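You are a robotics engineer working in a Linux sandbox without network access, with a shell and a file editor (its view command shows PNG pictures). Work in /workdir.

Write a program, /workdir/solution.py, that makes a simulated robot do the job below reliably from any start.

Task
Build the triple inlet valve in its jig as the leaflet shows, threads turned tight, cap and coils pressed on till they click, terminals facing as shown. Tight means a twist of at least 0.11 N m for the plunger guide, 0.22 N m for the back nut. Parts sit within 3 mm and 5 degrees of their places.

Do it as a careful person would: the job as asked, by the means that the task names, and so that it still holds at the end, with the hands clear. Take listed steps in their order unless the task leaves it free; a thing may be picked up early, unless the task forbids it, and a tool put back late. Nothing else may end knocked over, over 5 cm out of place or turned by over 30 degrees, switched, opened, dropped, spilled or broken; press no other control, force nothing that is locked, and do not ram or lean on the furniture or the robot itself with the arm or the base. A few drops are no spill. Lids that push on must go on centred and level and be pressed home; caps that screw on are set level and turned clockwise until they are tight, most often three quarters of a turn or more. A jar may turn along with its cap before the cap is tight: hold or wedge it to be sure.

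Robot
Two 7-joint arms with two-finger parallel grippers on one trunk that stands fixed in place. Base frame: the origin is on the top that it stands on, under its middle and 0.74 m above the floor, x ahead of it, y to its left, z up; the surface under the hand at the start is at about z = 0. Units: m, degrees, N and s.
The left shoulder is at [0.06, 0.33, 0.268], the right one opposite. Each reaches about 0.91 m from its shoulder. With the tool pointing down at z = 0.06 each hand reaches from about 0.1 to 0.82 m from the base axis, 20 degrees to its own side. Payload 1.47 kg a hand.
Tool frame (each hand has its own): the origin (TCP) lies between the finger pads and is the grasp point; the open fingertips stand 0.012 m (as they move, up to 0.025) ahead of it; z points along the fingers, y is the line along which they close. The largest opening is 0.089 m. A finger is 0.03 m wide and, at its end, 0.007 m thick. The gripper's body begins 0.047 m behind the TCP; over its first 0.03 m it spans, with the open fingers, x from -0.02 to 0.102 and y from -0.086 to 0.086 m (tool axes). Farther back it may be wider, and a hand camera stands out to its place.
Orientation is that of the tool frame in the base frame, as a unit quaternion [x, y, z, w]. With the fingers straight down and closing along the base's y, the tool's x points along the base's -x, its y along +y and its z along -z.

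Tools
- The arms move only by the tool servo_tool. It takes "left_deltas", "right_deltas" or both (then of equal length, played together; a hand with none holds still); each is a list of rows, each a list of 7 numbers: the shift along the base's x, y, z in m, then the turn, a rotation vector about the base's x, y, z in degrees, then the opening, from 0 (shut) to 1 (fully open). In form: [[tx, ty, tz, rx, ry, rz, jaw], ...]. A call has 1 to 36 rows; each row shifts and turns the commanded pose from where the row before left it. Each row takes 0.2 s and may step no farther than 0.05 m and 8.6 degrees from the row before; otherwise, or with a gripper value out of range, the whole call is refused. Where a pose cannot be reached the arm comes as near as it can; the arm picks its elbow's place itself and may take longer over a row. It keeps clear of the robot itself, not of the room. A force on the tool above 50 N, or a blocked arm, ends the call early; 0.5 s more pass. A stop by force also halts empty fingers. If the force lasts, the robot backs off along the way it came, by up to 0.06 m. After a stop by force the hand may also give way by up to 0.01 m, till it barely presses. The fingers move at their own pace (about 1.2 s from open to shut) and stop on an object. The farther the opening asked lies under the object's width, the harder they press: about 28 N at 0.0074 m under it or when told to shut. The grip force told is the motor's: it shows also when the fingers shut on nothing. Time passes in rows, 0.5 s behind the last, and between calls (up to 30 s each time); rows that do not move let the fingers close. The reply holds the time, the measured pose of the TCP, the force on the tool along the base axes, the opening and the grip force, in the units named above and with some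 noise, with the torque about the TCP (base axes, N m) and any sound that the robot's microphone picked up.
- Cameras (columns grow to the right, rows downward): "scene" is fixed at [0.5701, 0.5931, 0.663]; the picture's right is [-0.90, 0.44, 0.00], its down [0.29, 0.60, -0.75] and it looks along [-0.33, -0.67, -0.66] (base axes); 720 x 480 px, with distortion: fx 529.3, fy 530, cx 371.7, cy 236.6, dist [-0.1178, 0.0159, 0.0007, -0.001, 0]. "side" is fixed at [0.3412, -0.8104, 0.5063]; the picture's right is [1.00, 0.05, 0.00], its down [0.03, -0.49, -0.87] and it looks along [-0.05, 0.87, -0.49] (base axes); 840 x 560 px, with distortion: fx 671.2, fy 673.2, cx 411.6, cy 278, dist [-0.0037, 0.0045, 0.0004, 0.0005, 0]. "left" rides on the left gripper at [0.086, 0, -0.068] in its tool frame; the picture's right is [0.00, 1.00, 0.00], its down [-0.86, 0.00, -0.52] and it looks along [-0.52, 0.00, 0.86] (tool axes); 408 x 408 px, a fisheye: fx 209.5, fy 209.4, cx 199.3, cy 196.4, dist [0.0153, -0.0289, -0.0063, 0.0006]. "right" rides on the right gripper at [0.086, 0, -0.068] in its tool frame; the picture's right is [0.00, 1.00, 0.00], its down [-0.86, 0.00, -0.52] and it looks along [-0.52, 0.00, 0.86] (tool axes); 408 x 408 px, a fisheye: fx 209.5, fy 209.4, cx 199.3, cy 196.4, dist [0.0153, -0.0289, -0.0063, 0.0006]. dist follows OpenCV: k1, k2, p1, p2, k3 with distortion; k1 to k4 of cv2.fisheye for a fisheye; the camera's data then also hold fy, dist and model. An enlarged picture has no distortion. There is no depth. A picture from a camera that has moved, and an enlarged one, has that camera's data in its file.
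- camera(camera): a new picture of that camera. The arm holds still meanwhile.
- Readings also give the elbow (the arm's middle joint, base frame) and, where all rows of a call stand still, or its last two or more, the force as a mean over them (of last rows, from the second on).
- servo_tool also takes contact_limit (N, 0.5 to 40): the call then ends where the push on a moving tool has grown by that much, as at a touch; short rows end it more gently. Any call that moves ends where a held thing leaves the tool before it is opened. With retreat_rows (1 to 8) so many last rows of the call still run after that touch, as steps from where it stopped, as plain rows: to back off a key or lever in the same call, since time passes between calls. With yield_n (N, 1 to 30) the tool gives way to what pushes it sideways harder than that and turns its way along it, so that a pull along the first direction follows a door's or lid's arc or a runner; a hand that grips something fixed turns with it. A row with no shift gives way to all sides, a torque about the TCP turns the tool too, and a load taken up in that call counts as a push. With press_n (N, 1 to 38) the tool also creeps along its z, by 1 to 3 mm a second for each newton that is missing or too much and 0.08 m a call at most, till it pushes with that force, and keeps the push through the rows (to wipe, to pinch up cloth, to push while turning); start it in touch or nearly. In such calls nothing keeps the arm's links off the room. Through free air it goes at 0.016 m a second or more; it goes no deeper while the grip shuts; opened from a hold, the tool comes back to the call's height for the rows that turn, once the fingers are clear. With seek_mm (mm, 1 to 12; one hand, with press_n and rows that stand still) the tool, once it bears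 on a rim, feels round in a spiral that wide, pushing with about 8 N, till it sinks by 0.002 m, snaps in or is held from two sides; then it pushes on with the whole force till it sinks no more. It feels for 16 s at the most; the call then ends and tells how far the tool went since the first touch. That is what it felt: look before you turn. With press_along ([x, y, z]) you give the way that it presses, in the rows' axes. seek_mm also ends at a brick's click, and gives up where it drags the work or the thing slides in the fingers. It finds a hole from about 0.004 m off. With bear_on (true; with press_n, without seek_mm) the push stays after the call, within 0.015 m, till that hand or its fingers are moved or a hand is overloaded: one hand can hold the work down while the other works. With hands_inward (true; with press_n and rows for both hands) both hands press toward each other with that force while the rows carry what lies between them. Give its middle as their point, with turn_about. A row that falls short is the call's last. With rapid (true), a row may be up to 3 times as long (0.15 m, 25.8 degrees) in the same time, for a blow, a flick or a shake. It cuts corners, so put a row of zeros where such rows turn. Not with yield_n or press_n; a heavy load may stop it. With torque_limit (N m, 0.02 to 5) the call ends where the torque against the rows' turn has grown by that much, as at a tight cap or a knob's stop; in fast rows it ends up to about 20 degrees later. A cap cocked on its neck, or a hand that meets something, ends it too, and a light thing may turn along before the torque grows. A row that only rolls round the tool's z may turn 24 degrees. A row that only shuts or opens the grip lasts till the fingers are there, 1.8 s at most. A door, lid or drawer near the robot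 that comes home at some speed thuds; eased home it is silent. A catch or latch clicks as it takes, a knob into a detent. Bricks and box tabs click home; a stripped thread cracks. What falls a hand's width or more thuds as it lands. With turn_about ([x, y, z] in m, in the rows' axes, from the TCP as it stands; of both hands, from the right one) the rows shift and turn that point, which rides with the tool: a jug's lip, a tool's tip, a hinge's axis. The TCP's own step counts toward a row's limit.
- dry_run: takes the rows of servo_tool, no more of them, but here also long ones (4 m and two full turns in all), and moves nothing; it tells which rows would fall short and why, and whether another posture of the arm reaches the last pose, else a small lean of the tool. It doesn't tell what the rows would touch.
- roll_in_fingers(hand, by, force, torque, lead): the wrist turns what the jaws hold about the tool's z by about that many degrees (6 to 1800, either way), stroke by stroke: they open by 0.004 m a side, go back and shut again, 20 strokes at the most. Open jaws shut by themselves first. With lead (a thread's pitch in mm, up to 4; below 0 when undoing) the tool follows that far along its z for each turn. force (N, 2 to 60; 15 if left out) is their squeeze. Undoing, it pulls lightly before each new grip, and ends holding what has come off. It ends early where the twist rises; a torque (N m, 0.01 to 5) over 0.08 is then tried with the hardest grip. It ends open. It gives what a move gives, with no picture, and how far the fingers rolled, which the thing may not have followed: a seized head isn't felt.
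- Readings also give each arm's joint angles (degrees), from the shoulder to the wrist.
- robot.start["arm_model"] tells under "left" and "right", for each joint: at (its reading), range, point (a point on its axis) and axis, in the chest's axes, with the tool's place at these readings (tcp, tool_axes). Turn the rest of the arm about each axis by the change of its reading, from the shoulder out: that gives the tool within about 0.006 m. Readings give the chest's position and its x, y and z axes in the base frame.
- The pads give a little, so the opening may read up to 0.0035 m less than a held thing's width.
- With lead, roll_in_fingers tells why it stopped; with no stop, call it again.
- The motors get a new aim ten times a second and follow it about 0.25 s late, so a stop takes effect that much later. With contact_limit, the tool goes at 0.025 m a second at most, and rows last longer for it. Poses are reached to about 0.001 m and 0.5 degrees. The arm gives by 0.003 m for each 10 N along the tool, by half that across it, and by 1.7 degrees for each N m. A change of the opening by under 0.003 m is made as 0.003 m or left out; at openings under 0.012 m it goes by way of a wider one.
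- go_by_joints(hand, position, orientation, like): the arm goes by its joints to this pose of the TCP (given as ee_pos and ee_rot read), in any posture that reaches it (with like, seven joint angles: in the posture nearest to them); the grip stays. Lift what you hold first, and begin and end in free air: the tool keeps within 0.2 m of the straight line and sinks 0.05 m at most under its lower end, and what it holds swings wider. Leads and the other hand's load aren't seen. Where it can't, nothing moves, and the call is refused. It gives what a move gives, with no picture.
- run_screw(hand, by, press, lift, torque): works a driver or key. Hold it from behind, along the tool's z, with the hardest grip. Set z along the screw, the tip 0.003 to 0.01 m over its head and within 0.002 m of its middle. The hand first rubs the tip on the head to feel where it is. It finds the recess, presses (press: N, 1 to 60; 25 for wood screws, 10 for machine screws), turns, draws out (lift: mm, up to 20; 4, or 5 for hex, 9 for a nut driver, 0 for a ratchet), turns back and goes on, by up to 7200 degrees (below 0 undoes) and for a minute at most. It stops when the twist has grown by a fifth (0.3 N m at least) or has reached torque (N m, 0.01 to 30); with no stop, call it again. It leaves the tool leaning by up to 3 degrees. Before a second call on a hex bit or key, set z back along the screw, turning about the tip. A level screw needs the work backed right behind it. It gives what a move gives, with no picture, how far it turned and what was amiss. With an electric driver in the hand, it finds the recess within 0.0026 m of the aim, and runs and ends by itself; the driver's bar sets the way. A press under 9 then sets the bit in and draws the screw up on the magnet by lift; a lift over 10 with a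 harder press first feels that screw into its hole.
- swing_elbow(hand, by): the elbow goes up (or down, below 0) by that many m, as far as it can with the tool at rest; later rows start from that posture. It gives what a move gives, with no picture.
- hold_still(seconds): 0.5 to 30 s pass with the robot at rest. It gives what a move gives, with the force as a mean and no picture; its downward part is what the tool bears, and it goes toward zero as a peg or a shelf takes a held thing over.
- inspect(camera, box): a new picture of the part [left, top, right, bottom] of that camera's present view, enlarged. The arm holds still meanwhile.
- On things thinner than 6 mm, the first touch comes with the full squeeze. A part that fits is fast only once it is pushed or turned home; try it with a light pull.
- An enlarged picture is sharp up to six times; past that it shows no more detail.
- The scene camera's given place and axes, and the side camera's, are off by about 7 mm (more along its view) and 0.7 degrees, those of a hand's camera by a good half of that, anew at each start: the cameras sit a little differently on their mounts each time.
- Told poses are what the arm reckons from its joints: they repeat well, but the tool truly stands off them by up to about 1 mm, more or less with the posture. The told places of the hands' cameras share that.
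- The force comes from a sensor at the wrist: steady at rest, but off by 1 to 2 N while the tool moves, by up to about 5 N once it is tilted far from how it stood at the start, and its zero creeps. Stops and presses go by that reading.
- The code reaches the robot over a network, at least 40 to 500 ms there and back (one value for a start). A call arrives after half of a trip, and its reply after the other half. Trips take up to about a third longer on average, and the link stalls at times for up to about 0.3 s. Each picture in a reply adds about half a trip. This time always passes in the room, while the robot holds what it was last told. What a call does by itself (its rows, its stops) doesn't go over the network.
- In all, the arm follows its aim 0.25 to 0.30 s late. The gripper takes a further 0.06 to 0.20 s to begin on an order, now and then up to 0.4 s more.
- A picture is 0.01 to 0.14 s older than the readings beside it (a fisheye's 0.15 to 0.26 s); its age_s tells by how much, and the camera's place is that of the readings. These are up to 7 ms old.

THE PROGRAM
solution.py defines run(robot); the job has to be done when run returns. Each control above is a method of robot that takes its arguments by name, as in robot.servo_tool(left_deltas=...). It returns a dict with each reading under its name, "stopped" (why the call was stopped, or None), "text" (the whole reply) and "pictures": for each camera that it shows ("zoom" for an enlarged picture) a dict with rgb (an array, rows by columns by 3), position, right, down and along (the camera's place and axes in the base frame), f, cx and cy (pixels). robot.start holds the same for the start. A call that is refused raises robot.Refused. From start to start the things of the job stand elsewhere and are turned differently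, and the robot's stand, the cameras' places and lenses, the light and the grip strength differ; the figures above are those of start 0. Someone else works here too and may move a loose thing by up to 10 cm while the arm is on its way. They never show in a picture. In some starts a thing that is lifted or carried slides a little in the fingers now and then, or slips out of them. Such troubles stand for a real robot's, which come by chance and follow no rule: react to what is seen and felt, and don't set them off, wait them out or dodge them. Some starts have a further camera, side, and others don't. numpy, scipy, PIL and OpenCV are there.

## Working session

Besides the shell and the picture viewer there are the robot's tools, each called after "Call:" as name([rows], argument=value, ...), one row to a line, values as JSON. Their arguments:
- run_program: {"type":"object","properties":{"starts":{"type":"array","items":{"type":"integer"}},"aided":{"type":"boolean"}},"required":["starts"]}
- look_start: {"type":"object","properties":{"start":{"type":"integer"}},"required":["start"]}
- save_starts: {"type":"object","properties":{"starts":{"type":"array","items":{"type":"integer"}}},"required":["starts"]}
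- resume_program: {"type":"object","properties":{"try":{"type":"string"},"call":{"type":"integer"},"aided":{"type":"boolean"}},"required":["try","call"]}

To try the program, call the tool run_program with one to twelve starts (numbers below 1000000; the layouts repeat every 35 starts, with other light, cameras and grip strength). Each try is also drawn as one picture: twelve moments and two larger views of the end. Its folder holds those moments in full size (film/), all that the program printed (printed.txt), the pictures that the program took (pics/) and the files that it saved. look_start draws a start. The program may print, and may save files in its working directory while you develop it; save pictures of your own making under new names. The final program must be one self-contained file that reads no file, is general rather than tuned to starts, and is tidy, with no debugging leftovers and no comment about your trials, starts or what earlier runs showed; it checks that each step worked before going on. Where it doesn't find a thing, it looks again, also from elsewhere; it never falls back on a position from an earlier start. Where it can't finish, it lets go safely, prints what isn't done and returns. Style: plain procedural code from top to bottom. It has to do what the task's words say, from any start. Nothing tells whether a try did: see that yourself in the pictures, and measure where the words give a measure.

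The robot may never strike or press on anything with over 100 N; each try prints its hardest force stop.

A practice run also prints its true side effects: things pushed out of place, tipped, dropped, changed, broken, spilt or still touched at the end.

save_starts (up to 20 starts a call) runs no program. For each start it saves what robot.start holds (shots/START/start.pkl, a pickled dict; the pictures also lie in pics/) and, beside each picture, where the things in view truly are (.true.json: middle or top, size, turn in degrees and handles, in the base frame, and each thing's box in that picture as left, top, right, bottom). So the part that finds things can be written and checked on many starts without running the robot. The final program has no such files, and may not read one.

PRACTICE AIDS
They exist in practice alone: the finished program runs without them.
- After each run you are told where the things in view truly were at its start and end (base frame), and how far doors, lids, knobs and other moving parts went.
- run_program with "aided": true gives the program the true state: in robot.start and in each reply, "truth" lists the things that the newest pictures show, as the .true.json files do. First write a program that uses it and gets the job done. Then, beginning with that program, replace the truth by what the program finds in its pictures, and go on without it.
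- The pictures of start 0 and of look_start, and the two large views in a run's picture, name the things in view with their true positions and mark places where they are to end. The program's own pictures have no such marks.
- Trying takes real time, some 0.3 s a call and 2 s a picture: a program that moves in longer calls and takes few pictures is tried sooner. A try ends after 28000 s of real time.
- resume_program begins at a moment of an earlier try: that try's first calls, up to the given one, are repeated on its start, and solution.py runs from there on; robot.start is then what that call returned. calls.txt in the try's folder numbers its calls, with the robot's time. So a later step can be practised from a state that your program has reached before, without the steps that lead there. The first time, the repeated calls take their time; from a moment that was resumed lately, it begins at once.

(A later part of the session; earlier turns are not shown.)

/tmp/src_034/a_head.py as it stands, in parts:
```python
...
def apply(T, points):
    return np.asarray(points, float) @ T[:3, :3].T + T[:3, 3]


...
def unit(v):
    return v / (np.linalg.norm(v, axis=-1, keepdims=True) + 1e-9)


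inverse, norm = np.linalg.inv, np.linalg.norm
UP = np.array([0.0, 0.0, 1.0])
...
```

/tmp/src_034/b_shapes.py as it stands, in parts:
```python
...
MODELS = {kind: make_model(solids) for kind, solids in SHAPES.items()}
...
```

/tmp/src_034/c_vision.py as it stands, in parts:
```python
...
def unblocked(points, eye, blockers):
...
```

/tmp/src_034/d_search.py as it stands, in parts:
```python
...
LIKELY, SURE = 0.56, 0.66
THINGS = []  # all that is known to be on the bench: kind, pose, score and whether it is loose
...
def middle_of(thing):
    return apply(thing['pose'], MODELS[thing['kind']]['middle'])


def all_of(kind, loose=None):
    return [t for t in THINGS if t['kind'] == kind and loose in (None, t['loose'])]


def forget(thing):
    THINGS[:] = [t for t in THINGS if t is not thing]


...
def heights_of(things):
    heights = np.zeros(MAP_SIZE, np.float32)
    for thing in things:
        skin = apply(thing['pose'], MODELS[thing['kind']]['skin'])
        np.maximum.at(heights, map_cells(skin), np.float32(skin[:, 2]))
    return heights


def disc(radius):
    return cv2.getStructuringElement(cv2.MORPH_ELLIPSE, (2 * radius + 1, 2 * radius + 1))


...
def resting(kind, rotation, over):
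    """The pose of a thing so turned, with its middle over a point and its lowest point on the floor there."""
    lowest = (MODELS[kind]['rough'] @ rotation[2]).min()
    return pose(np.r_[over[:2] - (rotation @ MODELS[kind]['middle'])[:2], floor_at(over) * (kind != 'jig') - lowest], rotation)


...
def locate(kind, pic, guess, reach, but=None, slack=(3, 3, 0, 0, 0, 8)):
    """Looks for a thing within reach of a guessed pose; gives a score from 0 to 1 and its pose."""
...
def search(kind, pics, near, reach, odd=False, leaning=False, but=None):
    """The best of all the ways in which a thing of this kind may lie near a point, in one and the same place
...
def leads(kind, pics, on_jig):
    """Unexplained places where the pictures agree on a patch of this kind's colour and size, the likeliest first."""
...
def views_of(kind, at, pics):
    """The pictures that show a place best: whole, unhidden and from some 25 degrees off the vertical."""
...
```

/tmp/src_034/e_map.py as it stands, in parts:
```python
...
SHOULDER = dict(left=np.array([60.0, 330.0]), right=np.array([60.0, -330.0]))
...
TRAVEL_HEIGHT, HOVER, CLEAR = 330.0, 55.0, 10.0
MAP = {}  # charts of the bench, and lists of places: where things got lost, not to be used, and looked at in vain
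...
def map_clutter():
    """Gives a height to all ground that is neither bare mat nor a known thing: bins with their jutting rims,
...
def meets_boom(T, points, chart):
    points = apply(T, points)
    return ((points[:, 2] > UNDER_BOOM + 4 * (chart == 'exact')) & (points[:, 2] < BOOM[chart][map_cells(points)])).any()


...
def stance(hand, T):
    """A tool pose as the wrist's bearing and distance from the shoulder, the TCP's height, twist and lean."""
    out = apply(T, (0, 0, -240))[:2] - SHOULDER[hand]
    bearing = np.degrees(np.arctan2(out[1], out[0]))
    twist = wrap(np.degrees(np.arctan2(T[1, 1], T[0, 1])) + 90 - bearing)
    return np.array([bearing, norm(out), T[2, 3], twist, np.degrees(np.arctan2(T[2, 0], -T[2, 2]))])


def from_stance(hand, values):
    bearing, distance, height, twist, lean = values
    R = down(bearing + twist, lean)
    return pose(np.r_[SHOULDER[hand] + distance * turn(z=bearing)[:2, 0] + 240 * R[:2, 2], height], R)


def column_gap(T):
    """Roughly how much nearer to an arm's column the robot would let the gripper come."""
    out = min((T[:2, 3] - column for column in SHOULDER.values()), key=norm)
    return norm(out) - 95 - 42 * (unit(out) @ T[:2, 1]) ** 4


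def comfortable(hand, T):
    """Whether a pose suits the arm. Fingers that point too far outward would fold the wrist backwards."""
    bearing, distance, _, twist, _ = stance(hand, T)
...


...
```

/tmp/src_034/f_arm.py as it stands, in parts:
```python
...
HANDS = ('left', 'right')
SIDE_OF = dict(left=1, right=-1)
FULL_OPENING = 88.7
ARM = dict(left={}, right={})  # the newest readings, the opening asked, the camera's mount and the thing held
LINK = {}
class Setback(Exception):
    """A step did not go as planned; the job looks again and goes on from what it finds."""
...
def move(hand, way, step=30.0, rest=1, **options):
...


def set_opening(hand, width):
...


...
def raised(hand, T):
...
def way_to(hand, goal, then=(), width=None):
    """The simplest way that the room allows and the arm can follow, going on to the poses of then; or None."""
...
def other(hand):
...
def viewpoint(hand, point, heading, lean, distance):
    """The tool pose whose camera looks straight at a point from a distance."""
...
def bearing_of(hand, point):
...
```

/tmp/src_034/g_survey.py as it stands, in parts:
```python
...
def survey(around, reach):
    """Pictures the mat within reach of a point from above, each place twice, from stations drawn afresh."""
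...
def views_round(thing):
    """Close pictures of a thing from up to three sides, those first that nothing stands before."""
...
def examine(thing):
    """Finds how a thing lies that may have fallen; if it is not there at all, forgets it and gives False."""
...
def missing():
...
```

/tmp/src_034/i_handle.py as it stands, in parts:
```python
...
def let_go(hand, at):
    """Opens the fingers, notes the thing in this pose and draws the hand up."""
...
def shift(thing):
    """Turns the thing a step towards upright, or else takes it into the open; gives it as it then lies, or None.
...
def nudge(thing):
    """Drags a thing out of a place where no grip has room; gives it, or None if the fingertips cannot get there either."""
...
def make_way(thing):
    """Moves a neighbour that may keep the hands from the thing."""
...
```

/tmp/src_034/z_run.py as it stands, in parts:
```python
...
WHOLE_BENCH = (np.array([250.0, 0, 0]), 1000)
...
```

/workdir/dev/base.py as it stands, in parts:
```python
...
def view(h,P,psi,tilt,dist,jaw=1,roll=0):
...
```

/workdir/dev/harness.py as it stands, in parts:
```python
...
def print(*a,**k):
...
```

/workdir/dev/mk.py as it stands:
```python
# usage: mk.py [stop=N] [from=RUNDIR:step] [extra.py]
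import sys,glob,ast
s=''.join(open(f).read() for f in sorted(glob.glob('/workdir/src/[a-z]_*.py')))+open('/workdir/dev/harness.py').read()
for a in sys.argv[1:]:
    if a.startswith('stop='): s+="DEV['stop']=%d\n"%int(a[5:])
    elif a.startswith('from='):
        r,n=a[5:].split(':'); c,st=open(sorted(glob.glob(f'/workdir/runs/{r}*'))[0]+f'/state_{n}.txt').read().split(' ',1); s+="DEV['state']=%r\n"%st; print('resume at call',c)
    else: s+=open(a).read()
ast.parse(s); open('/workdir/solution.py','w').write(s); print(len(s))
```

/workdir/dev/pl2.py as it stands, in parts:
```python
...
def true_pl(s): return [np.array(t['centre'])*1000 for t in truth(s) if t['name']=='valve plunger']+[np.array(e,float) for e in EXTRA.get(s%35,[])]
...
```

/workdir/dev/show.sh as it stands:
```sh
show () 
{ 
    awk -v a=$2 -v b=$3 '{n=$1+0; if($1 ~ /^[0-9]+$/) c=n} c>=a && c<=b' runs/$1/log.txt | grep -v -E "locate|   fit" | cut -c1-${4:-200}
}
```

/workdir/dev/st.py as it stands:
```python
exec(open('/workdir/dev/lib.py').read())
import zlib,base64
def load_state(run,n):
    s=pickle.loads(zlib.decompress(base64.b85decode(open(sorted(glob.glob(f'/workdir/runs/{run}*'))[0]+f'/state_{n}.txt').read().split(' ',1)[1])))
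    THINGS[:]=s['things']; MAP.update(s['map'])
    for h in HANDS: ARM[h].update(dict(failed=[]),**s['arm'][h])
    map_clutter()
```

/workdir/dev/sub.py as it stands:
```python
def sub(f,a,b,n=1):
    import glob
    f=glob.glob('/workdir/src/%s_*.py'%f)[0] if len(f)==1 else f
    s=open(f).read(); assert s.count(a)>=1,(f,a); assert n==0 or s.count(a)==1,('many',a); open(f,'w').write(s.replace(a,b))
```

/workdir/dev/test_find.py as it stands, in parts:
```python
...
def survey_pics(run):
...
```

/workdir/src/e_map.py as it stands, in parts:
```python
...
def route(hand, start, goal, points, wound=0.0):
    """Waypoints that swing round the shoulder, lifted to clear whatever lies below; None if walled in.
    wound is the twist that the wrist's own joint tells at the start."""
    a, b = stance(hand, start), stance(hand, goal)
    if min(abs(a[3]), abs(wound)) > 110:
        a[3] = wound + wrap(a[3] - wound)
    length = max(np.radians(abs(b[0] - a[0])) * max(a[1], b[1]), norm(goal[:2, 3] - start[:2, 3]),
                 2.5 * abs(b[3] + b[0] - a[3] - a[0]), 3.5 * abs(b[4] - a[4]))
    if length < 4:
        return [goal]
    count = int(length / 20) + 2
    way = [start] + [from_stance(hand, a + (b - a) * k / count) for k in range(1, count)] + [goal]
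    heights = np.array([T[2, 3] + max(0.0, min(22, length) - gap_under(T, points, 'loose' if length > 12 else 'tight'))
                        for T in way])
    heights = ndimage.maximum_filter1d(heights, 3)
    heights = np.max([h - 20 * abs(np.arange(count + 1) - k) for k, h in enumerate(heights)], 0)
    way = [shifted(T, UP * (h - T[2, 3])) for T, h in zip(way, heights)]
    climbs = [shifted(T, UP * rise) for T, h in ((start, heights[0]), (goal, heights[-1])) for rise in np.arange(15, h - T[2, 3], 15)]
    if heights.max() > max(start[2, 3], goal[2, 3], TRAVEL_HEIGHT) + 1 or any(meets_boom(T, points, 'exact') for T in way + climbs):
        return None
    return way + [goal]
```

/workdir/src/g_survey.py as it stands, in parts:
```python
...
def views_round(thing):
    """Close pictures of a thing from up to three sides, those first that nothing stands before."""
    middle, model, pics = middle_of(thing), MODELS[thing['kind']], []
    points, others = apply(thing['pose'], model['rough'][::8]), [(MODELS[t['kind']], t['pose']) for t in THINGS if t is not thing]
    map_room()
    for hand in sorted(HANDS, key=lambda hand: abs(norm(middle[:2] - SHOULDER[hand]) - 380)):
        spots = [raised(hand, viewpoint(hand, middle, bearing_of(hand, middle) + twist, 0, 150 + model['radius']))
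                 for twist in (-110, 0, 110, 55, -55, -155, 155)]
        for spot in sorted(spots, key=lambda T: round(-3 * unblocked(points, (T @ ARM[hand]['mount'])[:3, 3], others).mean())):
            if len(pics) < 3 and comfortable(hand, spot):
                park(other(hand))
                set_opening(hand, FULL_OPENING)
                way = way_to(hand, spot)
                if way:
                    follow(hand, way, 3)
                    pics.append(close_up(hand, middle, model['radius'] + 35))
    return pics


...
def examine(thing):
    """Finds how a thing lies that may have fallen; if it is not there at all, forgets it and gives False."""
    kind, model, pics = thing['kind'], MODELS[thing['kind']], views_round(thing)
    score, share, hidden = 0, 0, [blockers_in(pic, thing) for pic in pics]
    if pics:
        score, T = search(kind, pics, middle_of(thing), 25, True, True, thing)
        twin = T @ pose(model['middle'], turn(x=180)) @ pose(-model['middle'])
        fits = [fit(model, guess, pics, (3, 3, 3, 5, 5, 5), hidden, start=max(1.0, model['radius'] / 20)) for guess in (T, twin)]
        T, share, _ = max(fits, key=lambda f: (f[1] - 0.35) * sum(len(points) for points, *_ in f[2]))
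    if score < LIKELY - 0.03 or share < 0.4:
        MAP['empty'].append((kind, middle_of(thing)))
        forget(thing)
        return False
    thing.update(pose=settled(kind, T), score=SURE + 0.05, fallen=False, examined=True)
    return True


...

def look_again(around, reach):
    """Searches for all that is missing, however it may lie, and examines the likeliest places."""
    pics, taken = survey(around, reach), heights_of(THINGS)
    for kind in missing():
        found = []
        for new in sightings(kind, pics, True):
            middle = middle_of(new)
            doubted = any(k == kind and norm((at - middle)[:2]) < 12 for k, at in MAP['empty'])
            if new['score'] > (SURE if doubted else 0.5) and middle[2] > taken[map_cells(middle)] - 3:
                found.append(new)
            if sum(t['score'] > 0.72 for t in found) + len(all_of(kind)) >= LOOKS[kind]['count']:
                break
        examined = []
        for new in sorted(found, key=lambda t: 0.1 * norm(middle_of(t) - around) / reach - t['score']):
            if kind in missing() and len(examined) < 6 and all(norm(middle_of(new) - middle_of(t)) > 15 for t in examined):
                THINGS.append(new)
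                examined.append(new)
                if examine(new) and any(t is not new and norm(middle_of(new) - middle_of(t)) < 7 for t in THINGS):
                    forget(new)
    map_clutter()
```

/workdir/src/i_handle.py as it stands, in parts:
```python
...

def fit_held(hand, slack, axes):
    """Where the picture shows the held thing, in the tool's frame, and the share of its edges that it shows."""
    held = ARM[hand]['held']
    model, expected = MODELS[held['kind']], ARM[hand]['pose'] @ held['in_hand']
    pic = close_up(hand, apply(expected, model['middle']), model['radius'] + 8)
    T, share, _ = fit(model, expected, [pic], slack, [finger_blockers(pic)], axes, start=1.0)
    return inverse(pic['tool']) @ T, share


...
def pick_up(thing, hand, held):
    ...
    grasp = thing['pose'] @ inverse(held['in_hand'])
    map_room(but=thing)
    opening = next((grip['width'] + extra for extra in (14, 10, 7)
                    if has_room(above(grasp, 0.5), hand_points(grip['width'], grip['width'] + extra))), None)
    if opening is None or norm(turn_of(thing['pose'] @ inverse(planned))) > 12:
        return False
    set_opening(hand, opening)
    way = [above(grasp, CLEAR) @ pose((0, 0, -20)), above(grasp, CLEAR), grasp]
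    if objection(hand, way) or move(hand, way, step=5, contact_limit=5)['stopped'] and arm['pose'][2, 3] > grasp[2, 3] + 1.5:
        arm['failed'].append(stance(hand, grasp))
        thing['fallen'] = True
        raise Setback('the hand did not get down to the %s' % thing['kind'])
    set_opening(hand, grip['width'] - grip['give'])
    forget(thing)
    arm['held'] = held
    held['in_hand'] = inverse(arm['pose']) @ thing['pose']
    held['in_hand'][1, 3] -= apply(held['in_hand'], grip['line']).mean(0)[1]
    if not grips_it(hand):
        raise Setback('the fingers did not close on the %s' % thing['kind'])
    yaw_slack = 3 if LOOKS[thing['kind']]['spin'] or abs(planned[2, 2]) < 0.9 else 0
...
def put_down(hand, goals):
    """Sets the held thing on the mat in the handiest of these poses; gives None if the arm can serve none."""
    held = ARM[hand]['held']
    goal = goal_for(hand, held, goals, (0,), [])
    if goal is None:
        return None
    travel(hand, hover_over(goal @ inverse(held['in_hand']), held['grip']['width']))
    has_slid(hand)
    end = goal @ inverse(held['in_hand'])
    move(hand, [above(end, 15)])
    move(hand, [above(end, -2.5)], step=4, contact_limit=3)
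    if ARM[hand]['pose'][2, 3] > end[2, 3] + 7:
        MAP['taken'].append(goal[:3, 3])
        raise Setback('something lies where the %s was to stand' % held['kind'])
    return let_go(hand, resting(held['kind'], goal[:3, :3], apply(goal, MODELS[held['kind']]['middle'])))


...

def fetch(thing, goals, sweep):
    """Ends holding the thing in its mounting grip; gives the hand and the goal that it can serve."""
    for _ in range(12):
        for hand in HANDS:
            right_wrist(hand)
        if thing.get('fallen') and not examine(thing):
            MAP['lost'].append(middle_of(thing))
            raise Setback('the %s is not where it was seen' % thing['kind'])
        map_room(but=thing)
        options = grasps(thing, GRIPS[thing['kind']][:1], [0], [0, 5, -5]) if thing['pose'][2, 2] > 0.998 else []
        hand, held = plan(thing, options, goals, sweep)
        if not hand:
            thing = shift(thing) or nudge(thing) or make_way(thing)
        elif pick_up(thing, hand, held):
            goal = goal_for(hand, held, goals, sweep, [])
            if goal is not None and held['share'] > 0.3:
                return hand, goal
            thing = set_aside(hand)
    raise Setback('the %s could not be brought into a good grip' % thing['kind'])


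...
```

View /workdir/dev/a.png

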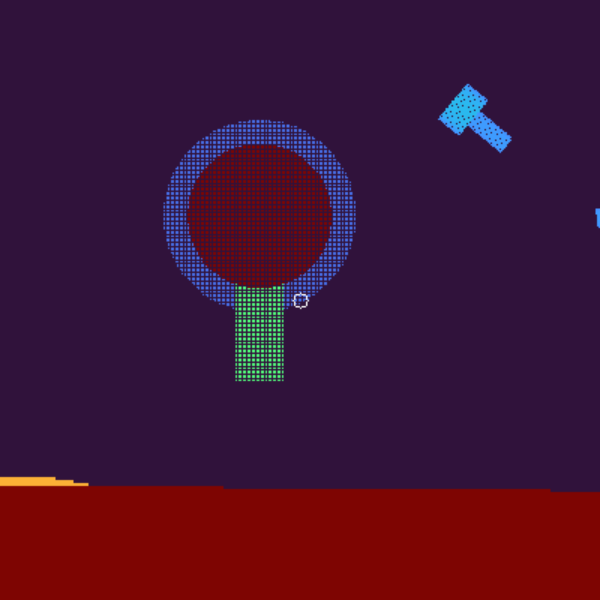

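```bash
cd /workdir; cat > dev/pl4.py <<'E'
exec(open('/workdir/dev/test_find.py').read().split("if __name__")[0])
for run in sys.argv[1:]:
    s=int(run.split('start')[1]); D,pics=survey_pics(run); THINGS[:]=[t for t in D['things'] if t['kind']!='plunger']
    MAP.clear(); MAP.update(D['map']); tp=true_pl(s)
    usable=[p for p in pics if 'small' in p['suits']]
    L=leads('plunger',usable,True)
    print(run,len(L),'ranks',[min([k for k,a in enumerate(L) if norm((a-t)[:2])<8]+[999]) for t in tp],'found',[(middle_of(t)[:2].round().tolist(),round(float(t['score']),2)) for t in D['things'] if t['kind']=='plunger'])
    for t in tp:
        v=views_of('plunger',t*(1,1,0)+8*UP,usable); sc,T=search('plunger',v,t,8)
        print('   true',t.round(),len(v),'%.2f'%sc,'up %.1f'%T[2,2],[round(locate('plunger',p,resting('plunger',np.eye(3),t),2)[0],2) for p in v],[round(float(np.degrees(np.arccos(unit(p['eye'][:3,3]-t)[2])))) for p in v],flush=True)
E
(python3 dev/pl4.py 034_start3 034_start6 034_start4 034_start5 > /tmp/o1 & python3 dev/pl4.py 034_start17 034_start2 034_start10 034_start15 > /tmp/o2; wait); cat /tmp/o1 /tmp/o2 | sed 's/np.float64//g'
```

```text
034_start3 81 ranks [3, 0, 5] found [([35.0, 216.0], 0.66), ([182.0, 262.0], 0.63), ([5.0, 304.0], 0.58)]
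   true [182. 262.  15.] 5 0.61 up 1.0 [(0.65), (0.62), (0.66), (0.64), (0.6)] [26, 23, 30, 31, 13]
   true [ 36. 217.  15.] 3 0.66 up 1.0 [(0.69), (0.68), (0.61)] [30, 32, 16]
   true [307. 158.  15.] 5 0.57 up 1.0 [(0.61), (0.6), (0.63), (0.59), (0.54)] [24, 20, 32, 14, 11]
034_start6 78 ranks [6, 3, 0] found [([413.0, 236.0], 0.7), ([349.0, 266.0], 0.68)]
   true [483. 171.  15.] 5 0.53 up 1.0 [(0.38), (0.35), (0.63), (0.64), (0.71)] [24, 24, 20, 20, 35]
   true [350. 266.  15.] 5 0.68 up 1.0 [(0.69), (0.68), (0.72), (0.68), (0.6)] [27, 24, 30, 30, 16]
   true [413. 236.  15.] 5 0.70 up 1.0 [(0.67), (0.69), (0.71), (0.69), (0.71)] [23, 29, 30, 31, 33]
034_start4 83 ranks [0, 5, 2] found [([150.0, 438.0], 0.68), ([336.0, 513.0], 0.66), ([495.0, 219.0], 0.7)]
   true [149. 438.  15.] 5 0.68 up 1.0 [(0.69), (0.71), (0.63), (0.66), (0.7)] [31, 31, 19, 33, 31]
   true [495. 219.  15.] 5 0.71 up 1.0 [(0.7), (0.64), (0.71), (0.72), (0.77)] [32, 17, 40, 43, 52]
   true [336. 512.  15.] 5 0.66 up 1.0 [(0.68), (0.69), (0.72), (0.64), (0.65)] [27, 22, 33, 15, 10]
034_start5 82 ranks [0, 4, 7] found [([422.0, 252.0], 0.7), ([158.0, 125.0], 0.68), ([237.0, 59.0], 0.68)]
   true [423. 252.  15.] 5 0.70 up 1.0 [(0.7), (0.69), (0.72), (0.72), (0.7)] [27, 28, 28, 29, 29]
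   true [158. 125.  15.] 5 0.68 up 1.0 [(0.73), (0.66), (0.7), (0.68), (0.66)] [24, 18, 14, 13, 22]
   true [237.  59.  15.] 5 0.68 up 1.0 [(0.68), (0.69), (0.69), (0.71), (0.61)] [26, 25, 20, 32, 14]
034_start17 81 ranks [4, 0, 7] found [([493.0, 184.0], 0.65), ([395.0, 285.0], 0.64), ([251.0, -0.0], 0.61)]
   true [395. 285.  15.] 5 0.63 up 1.0 [(0.66), (0.61), (0.59), (0.6), (0.69)] [26, 19, 8, 8, 37]
   true [493. 183.  15.] 5 0.65 up 1.0 [(0.68), (0.65), (0.64), (0.58), (0.71)] [30, 22, 20, 18, 48]
   true [ 328. -142.   15.] 5 0.59 up 1.0 [(0.71), (0.67), (0.69), (0.72), (0.73)] [29, 29, 30, 50, 51]
034_start2 80 ranks [0, 6, 3] found [([146.0, 238.0], 0.69), ([340.0, 235.0], 0.68), ([206.0, 6.0], 0.65)]
   true [146. 238.  15.] 5 0.69 up 1.0 [(0.69), (0.69), (0.71), (0.7), (0.67)] [24, 29, 29, 30, 21]
   true [206.   5.  15.] 5 0.65 up 1.0 [(0.68), (0.64), (0.64), (0.58), (0.7)] [20, 12, 10, 5, 56]
   true [340. 234.  15.] 5 0.68 up 1.0 [(0.67), (0.69), (0.68), (0.67), (0.7)] [26, 32, 18, 18, 34]
034_start10 86 ranks [4, 0, 9] found [([287.0, 52.0], 0.69), ([237.0, 228.0], 0.58), ([524.0, 249.0], 0.68)]
   true [236. 227.  15.] 5 0.60 up 1.0 [(0.58), (0.65), (0.7), (0.62), (0.6)] [22, 34, 3, 39, 48]
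   true [287.  52.  15.] 5 0.69 up 1.0 [(0.72), (0.7), (0.68), (0.64), (0.67)] [27, 25, 24, 23, 23]
   true [523. 250.  15.] 3 0.67 up 1.0 [(0.69), (0.65), (0.68)] [29, 35, 36]
034_start15 82 ranks [3, 0, 6] found [([468.0, 141.0], 0.68), ([280.0, 115.0], 0.67), ([249.0, 326.0], 0.64)]
   true [280. 115.  15.] 5 0.66 up 1.0 [(0.61), (0.64), (0.6), (0.71), (0.75)] [18, 16, 6, 46, 47]
   true [468. 141.  15.] 5 0.68 up 1.0 [(0.66), (0.71), (0.71), (0.65), (0.69)] [26, 26, 26, 28, 30]
   true [249. 326.  15.] 5 0.64 up 1.0 [(0.64), (0.69), (0.58), (0.66), (0.57)] [32, 33, 16, 35, 6]
```

```bash
cd /workdir; . dev/show.sh; show 034_start3 1040 1125 170 | grep -v "dry_run.*row [0-9]" | head -60
```

```text
1040 dry_run right every row is in reach
1043 dry_run right every row is in reach
PLAN guide [298. 263.  15.] up 0.00 right w 12.9 [ 75. 660.  30.  72. -15.] gap 132 -> up 1.00 cpu 0.2
1044 t1896 servo r 2  [258.0 -527.8 329.4] F -0 -1 1.3 w21.1 g0 j -25 93 -15  
1045 dry_run right every row is in reach
1046 t1905 servo r 36  [503.8 -246.4 264.7] F 0 -2 1.5 w21.1 g0 j -10 74 -52  
1047 t1913 servo r 36  [286.0 269.2 90.8] F -0 -1 1.4 w21.1 g0 j 9 66 -77  
1048 t1915 servo r 3  [270.3 280.7 84.1] F -0 -2 1.3 w21.1 g0 j 6 66 -75  
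1049 t1917 servo r 2  [270.4 280.7 84.2] F -0 -2 1.3 w55.1 g0 j 6 66 -75  
LOOK guide c1050 [300. 262.  15.] tilt 90 truth [298. 263.  15.] 90 
1051 t1919 servo r 2  [270.3 280.7 84.2] F -0 -2 1.2 w27.4 g0 j 6 66 -75  
1052 dry_run right every row is in reach
1053 t1923 servo r 13 conta=5 [282.8 274.0 29.7] F -0 -2 1.1 w27.4 g0 j -2 60 -70  
1054 t1925 servo r 2  [282.7 273.9 29.5] F 0 -2 1.2 w12.9 g21 j -2 60 -70  
1056 t1928 servo r 4  [272.9 280.5 82.9] F -0 -2 0.8 w12.9 g21 j 5 66 -74  
1059 dry_run right every row is in reach
1062 dry_run right every row is in reach
1063 t1938 servo r 36  [413.5 188.6 79.5] F -0 -2 1.1 w12.9 g20 j 77 -38 -10  
1064 t1942 servo r 15  [351.1 175.2 67.9] F -0 -2 1.0 w12.9 g21 j 96 -61 -26  
PRINT c1064 Setback with the guide: the right wrist hangs too low.
1065 t1944 servo l 2  [257.9 527.6 330.0] F -1 1 0.0 w88.8 g0 j -8 86 -36  
1066 t1945 servo r 2  [351.1 175.2 67.9] F -0 -2 1.0 w12.9 g21 j 96 -61 -26  
1067 t1947 servo r 4  [308.4 169.2 89.5] F -0 -2 0.9 w12.9 g21 j 97 -66 -26  
1072 dry_run right every row is in reach
1073 t1957 servo r 36  [246.3 -107.1 288.7] F -0 -2 0.9 w12.9 g20 j 148 -82 -139  
1074 t1959 servo r 3  [266.0 -84.3 259.1] F -0 -2 1.1 w12.9 g21 j 146 -77 -140  
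1075 t1960 swing r 0 by=0.3 [265.6 -84.5 259.0] F -0 -2 1.0 w12.9 g20 j 166 -69 -164 right hand out of reach, approached as far as the arm can: row 1 
1076 t1962 servo r 3  [265.3 -84.3 260.1] F -0 -2 0.8 w12.9 g21 j 165 -70 -163  
1077 go_by_joints REFUSED it found no way there; nothing moved
1078 dry_run right every row is in reach
1079 dry_run right every row is in reach
1080 t1968 servo r 17  [203.3 -49.6 82.6] F -0 -2 1.1 w12.9 g20 j 154 -42 -66  
1081 t1969 swing r 0 by=0.3 [203.0 -49.8 82.5] F -0 -2 0.9 w12.9 g20 j 168 -40 -80 right hand out of reach, approached as far as the arm can: row 1 
1082 t1971 servo r 3  [204.0 -49.5 82.0] F -0 -2 1.0 w12.9 g20 j 168 -40 -80  
1084 t1973 servo r 3  [193.5 -43.7 44.2] F -1 -2 1.0 w12.9 g21 j 156 -36 -68  
1085 t1975 servo r 6 conta=3 [193.9 -43.8 28.9] F -0 -2 1.6 w12.9 g21 j 154 -33 -66 stopped in row 6 (right hand): TOUCH 
1086 t1977 servo r 2  [194.0 -43.9 28.8] F -0 -2 1.4 w18.9 g0 j 154 -33 -66  
1087 t1979 servo r 4  [204.0 -49.8 82.3] F -0 -2 1.0 w18.9 g0 j 157 -41 -69  
1088 dry_run right every row is in reach
1089 t1983 servo r 14  [266.1 -84.5 260.3] F -0 -2 1.5 w18.9 g0 j 138 -84 -130  
1090 t1985 swing r 0 by=0.3 [266.0 -85.1 259.6] F -0 -2 1.3 w18.9 g0 j 165 -70 -163 right hand out of reach, approached as far as the arm can: row 1 
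1091 t1987 servo r 3  [265.8 -85.1 259.7] F -0 -2 1.0 w18.9 g0 j 164 -70 -161  
1092 t1992 go_by r 0 posit=[np.float64(0.2656920350996926), np.float64(-0.08486577820192706), np.float64(0.26)] like=[-36.5, 15.4, 99.0, 113.1, 0, 70, 0] orien=[np.float6
1093 dry_run right every row is in reach
1094 t2000 servo r 30  [257.7 -528.6 329.8] F -0 -2 1.2 w18.9 g0 j -48 127 22  
1095 t2002 swing r 0 by=0.3 [257.5 -527.4 330.8] F -0 -2 1.2 w18.9 g0 j -24 93 -16 right hand out of reach, approached as far as the arm can: row 1 
1096 t2004 servo r 3  [257.6 -527.9 330.7] F -0 -2 1.0 w18.9 g0 j -25 93 -15  
1097 dry_run left every row is in reach
1098 dry_run left every row is in reach
PLAN guide [176. -32.  15.] up 0.00 left w 12.9 [-65. 448.  30.  32. -15.] gap 181 -> up 1.00 cpu 0.1
1099 t2007 servo l 2  [257.9 527.6 330.0] F -1 1 0.1 w21.5 g0 j -8 86 -36  
1100 dry_run left every row is in reach
1101 t2016 servo l 36  [334.9 80.1 143.1] F -0 0 -0.1 w21.5 g0 j 6 61 11  
1102 t2019 servo l 12  [203.3 -50.0 82.7] F -1 1 -0.2 w21.5 g0 j -3 53 36  
1103 t2021 servo l 2  [203.4 -49.8 82.6] F -0 1 -0.2 w55.5 g0 j -3 53 36  
LOOK guide c1104 [179. -39.  15.] tilt 90 truth [179. -39.  12.] 106 fallen
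1105 t2024 servo l 2  [203.4 -49.8 82.6] F -1 1 -0.3 w88.8 g0 j -3 53 36  
1106 dry_run left every row is in reach
1107 t2030 servo l 25  [174.9 -41.3 98.4] F -0 0 0.0 w88.8 g0 j 7 39 -114  
1109 t2032 servo l 2  [175.0 -41.3 98.4] F -0 0 0.0 w88.8 g0 j 7 39 -114  
```

```bash
cd /workdir; cat > /tmp/ed23.py <<'E'
exec(open('/workdir/dev/sub.py').read())
sub('g',"""    for hand in sorted(HANDS, key=lambda hand: abs(norm(middle[:2] - SHOULDER[hand]) - 380)):
        spots = [raised(hand, viewpoint(hand, middle, bearing_of(hand, middle) + twist, 0, 150 + model['radius']))
                 for twist in (-110, 0, 110, 55, -55, -155, 155)]
        for spot in sorted(spots, key=lambda T: round(-3 * unblocked(points, (T @ ARM[hand]['mount'])[:3, 3], others).mean())):
            if len(pics) < 3 and comfortable(hand, spot):
                park(other(hand))
                set_opening(hand, FULL_OPENING)
                way = way_to(hand, spot)
                if way:
                    follow(hand, way, 3)
                    pics.append(close_up(hand, middle, model['radius'] + 35))
    return pics
""","""    for leans, hand in itertools.product(((0,), (-20, 20, -35)), sorted(HANDS, key=lambda hand: abs(norm(middle[:2] - SHOULDER[hand]) - 380))):
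        spots = [raised(hand, viewpoint(hand, middle, bearing_of(hand, middle) + twist, lean, 150 + model['radius']))
                 for lean in leans for twist in (-110, 0, 110, 55, -55, -155, 155)]
        eyes = [(T @ ARM[hand]['mount'])[:3, 3] for T in spots]
        for spot, eye in sorted(zip(spots, eyes), key=lambda view: round(-3 * unblocked(points, view[1], others).mean())):
            if (len(pics) < 3 and comfortable(hand, spot) and norm(eye - middle) < 240 + model['radius']
                    and all(norm(eye - pic['eye'][:3, 3]) > 50 for pic in pics)):
                park(other(hand))
                way = way_to(hand, spot, width=FULL_OPENING)
                if way:
                    set_opening(hand, FULL_OPENING)
                    follow(hand, way, 3)
                    pics.append(close_up(hand, middle, model['radius'] + 35))
    return pics
""")
sub('g',"    if score < LIKELY - 0.03 or share < 0.4:\n","    if score + share / 2 < 0.76:\n")
sub('g','''def look_again(around, reach):
    """Searches for all that is missing, however it may lie, and examines the likeliest places."""
    pics, taken = survey(around, reach), heights_of(THINGS)
''','''def follow_leads(pics, around, reach):
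    """Searches pictures for all that is missing, however it may lie, and examines the likeliest places."""
    taken = cv2.dilate(heights_of(THINGS), disc(1))
''')
sub('g',"""                    forget(new)
    map_clutter()
""","""                    forget(new)
    map_clutter()


def look_again(around, reach):
    follow_leads(survey(around, reach), around, reach)
""")
sub('z',"""    map_clutter()
    if missing():
""","""    map_clutter()
    for doubtful in [thing for thing in THINGS if thing['loose'] and thing['score'] < 0.615]:
        examine(doubtful)
    follow_leads(pics, *WHOLE_BENCH)
    if missing():
""")
sub('i',"""        if not hand:
            thing = shift(thing) or nudge(thing) or make_way(thing)
""","""        if not hand and thing.get('examined'):
            thing = shift(thing) or nudge(thing) or make_way(thing)
        elif not hand:
            thing = shift(thing) or doubted(thing)
""")
sub('i',"""def fetch(thing""","""def doubted(thing):
    thing['fallen'] = True
    return thing


def fetch(thing""")
sub('i',"""    if ARM[hand]['pose'][2, 3] > end[2, 3] + 7:
        MAP['taken'].append(goal[:3, 3])
        raise Setback('something lies where the %s was to stand' % held['kind'])
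    return let_go(hand, resting(held['kind'], goal[:3, :3], apply(goal, MODELS[held['kind']]['middle'])))
""","""    touched_early = ARM[hand]['pose'][2, 3] > end[2, 3] + 5
    thing = let_go(hand, resting(held['kind'], goal[:3, :3], apply(goal, MODELS[held['kind']]['middle'])))
    return doubted(thing) if touched_early else thing
""")
sub('i',"""def doubted(thing):
    thing['fallen'] = True
    return thing


def fetch(thing""","def fetch(thing")
sub('i',"""def fit_held(""",'''def doubted(thing):
    """Marks a thing as one that has to be examined before it is taken."""
    thing['fallen'] = True
    return thing


def fit_held(''')
sub('i',"""    if objection(hand, way) or move(hand, way, step=5, contact_limit=5)['stopped'] and arm['pose'][2, 3] > grasp[2, 3] + 1.5:
        arm['failed'].append(stance(hand, grasp))
        thing['fallen'] = True
""","""    refused = objection(hand, way)
    if refused or move(hand, way, step=5, contact_limit=5)['stopped'] and arm['pose'][2, 3] > grasp[2, 3] + 1.5:
        arm['failed'].append(stance(hand, grasp))
        thing['fallen'] = not refused
""")
sub('g',"""            doubted = any(k == kind and norm((at - middle)[:2]) < 12 for k, at in MAP['empty'])
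            if new['score'] > (SURE if doubted else 0.5)""","""            seen_empty = any(k == kind and norm((at - middle)[:2]) < 12 for k, at in MAP['empty'])
            if new['score'] > (LIKELY + 0.04 if seen_empty else 0.5)""")
sub('e',"heights.max() > max(start[2, 3], goal[2, 3], TRAVEL_HEIGHT) + 1 or any(meets_boom(T, points, 'exact') for T in way + climbs):",
 "heights.max() > ceiling or any(meets_boom(T, points, 'exact') for T in way + climbs):")
sub('e',"    if heights.max() > ceiling","    ceiling = np.clip(max(start[2, 3], goal[2, 3]), TRAVEL_HEIGHT, 450) + 1\n    if heights.max() > ceiling")
E
python3 /tmp/ed23.py; cat > dev/q9.py <<'E'
exec(open('/workdir/dev/st.py').read())
load_state('034_start3',11); LINK.update(setbacks=0)
for h in HANDS:
    ARM[h]['pose']=from_stance(h,(SIDE_OF[h]*45,280,330,-SIDE_OF[h]*45,0)); ARM[h]['joints']=[0]*7; ARM[h]['held']=None; ARM[h]['width']=ARM[h]['jaw']=88
park=lambda h:0; set_opening=lambda *a:0
def objection(hand,way,width=None): return '' if hand==H else 'no'
def follow(h,way,r): ARM[h]['pose']=way[-1]; print('  ',h,stance(h,way[-1]).round(),'gap %.0f'%column_gap(way[-1]))
def close_up(h,*a): return dict(eye=ARM[h]['pose']@ARM[h]['mount'])
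for H,at in (('left',(122,183)),('right',(162,-413)),('right',(157,-349)),('left',(36,217)),('right',(61,-20)),('right',(-87,-140)),('left',(-16,117))):
    t=all_of('plunger',loose=True)[0]; t['pose']=resting('plunger',np.eye(3),np.array([*at,0.])); print(at); views_round(t)
E
python3 dev/q9.py
```

```text
(122, 183)
   left [-67. 264.  83.  -1. -20.] gap 87
   left [-45. 234.  83.  33. -20.] gap 63
   left [ -40.  224.   82. -137.   20.] gap 53
(162, -413)
   right [-39. 239.  85.  -0. -20.] gap 61
   right [-15. 212.  85.  31. -20.] gap 40
   right [-64. 212.  85. -31. -20.] gap 40
(157, -349)
   right [-11. 206.  85.  -0. -20.] gap 29
   right [ 18. 183.  85.  26. -20.] gap 10
   right [-40. 183.  85. -26. -20.] gap 10
(36, 217)
   left [-75. 194.  83.  28. -20.] gap 21
   left [ -69.  186.   82. -143.   20.] gap 12
   left [-101.  220.   83.   -1.  -20.] gap 43
(61, -20)
   right [ 90. 310. 151. 110.   0.] gap 182
   right [ 70. 291.  85. -90. -20.] gap 171
   right [ 77. 382. 123. -42. -20.] gap 214
(-87, -140)
   right [101. 227.  85. -84. -20.] gap 101
(-16, 117)
   left [-109.  230.   87. -110.    0.] gap 102
   left [-110.  230.   87. -155.    0.] gap 133
   left [-82. 211.  83.  83. -20.] gap 85
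```

```bash
cd /workdir; python3 dev/mk.py; rm -rf /tmp/src_035; cp -r src /tmp/src_035; rm -rf runs/033_start{2,3,4,5,6,10,12,13,15,17,20}
```

```text
102659
```

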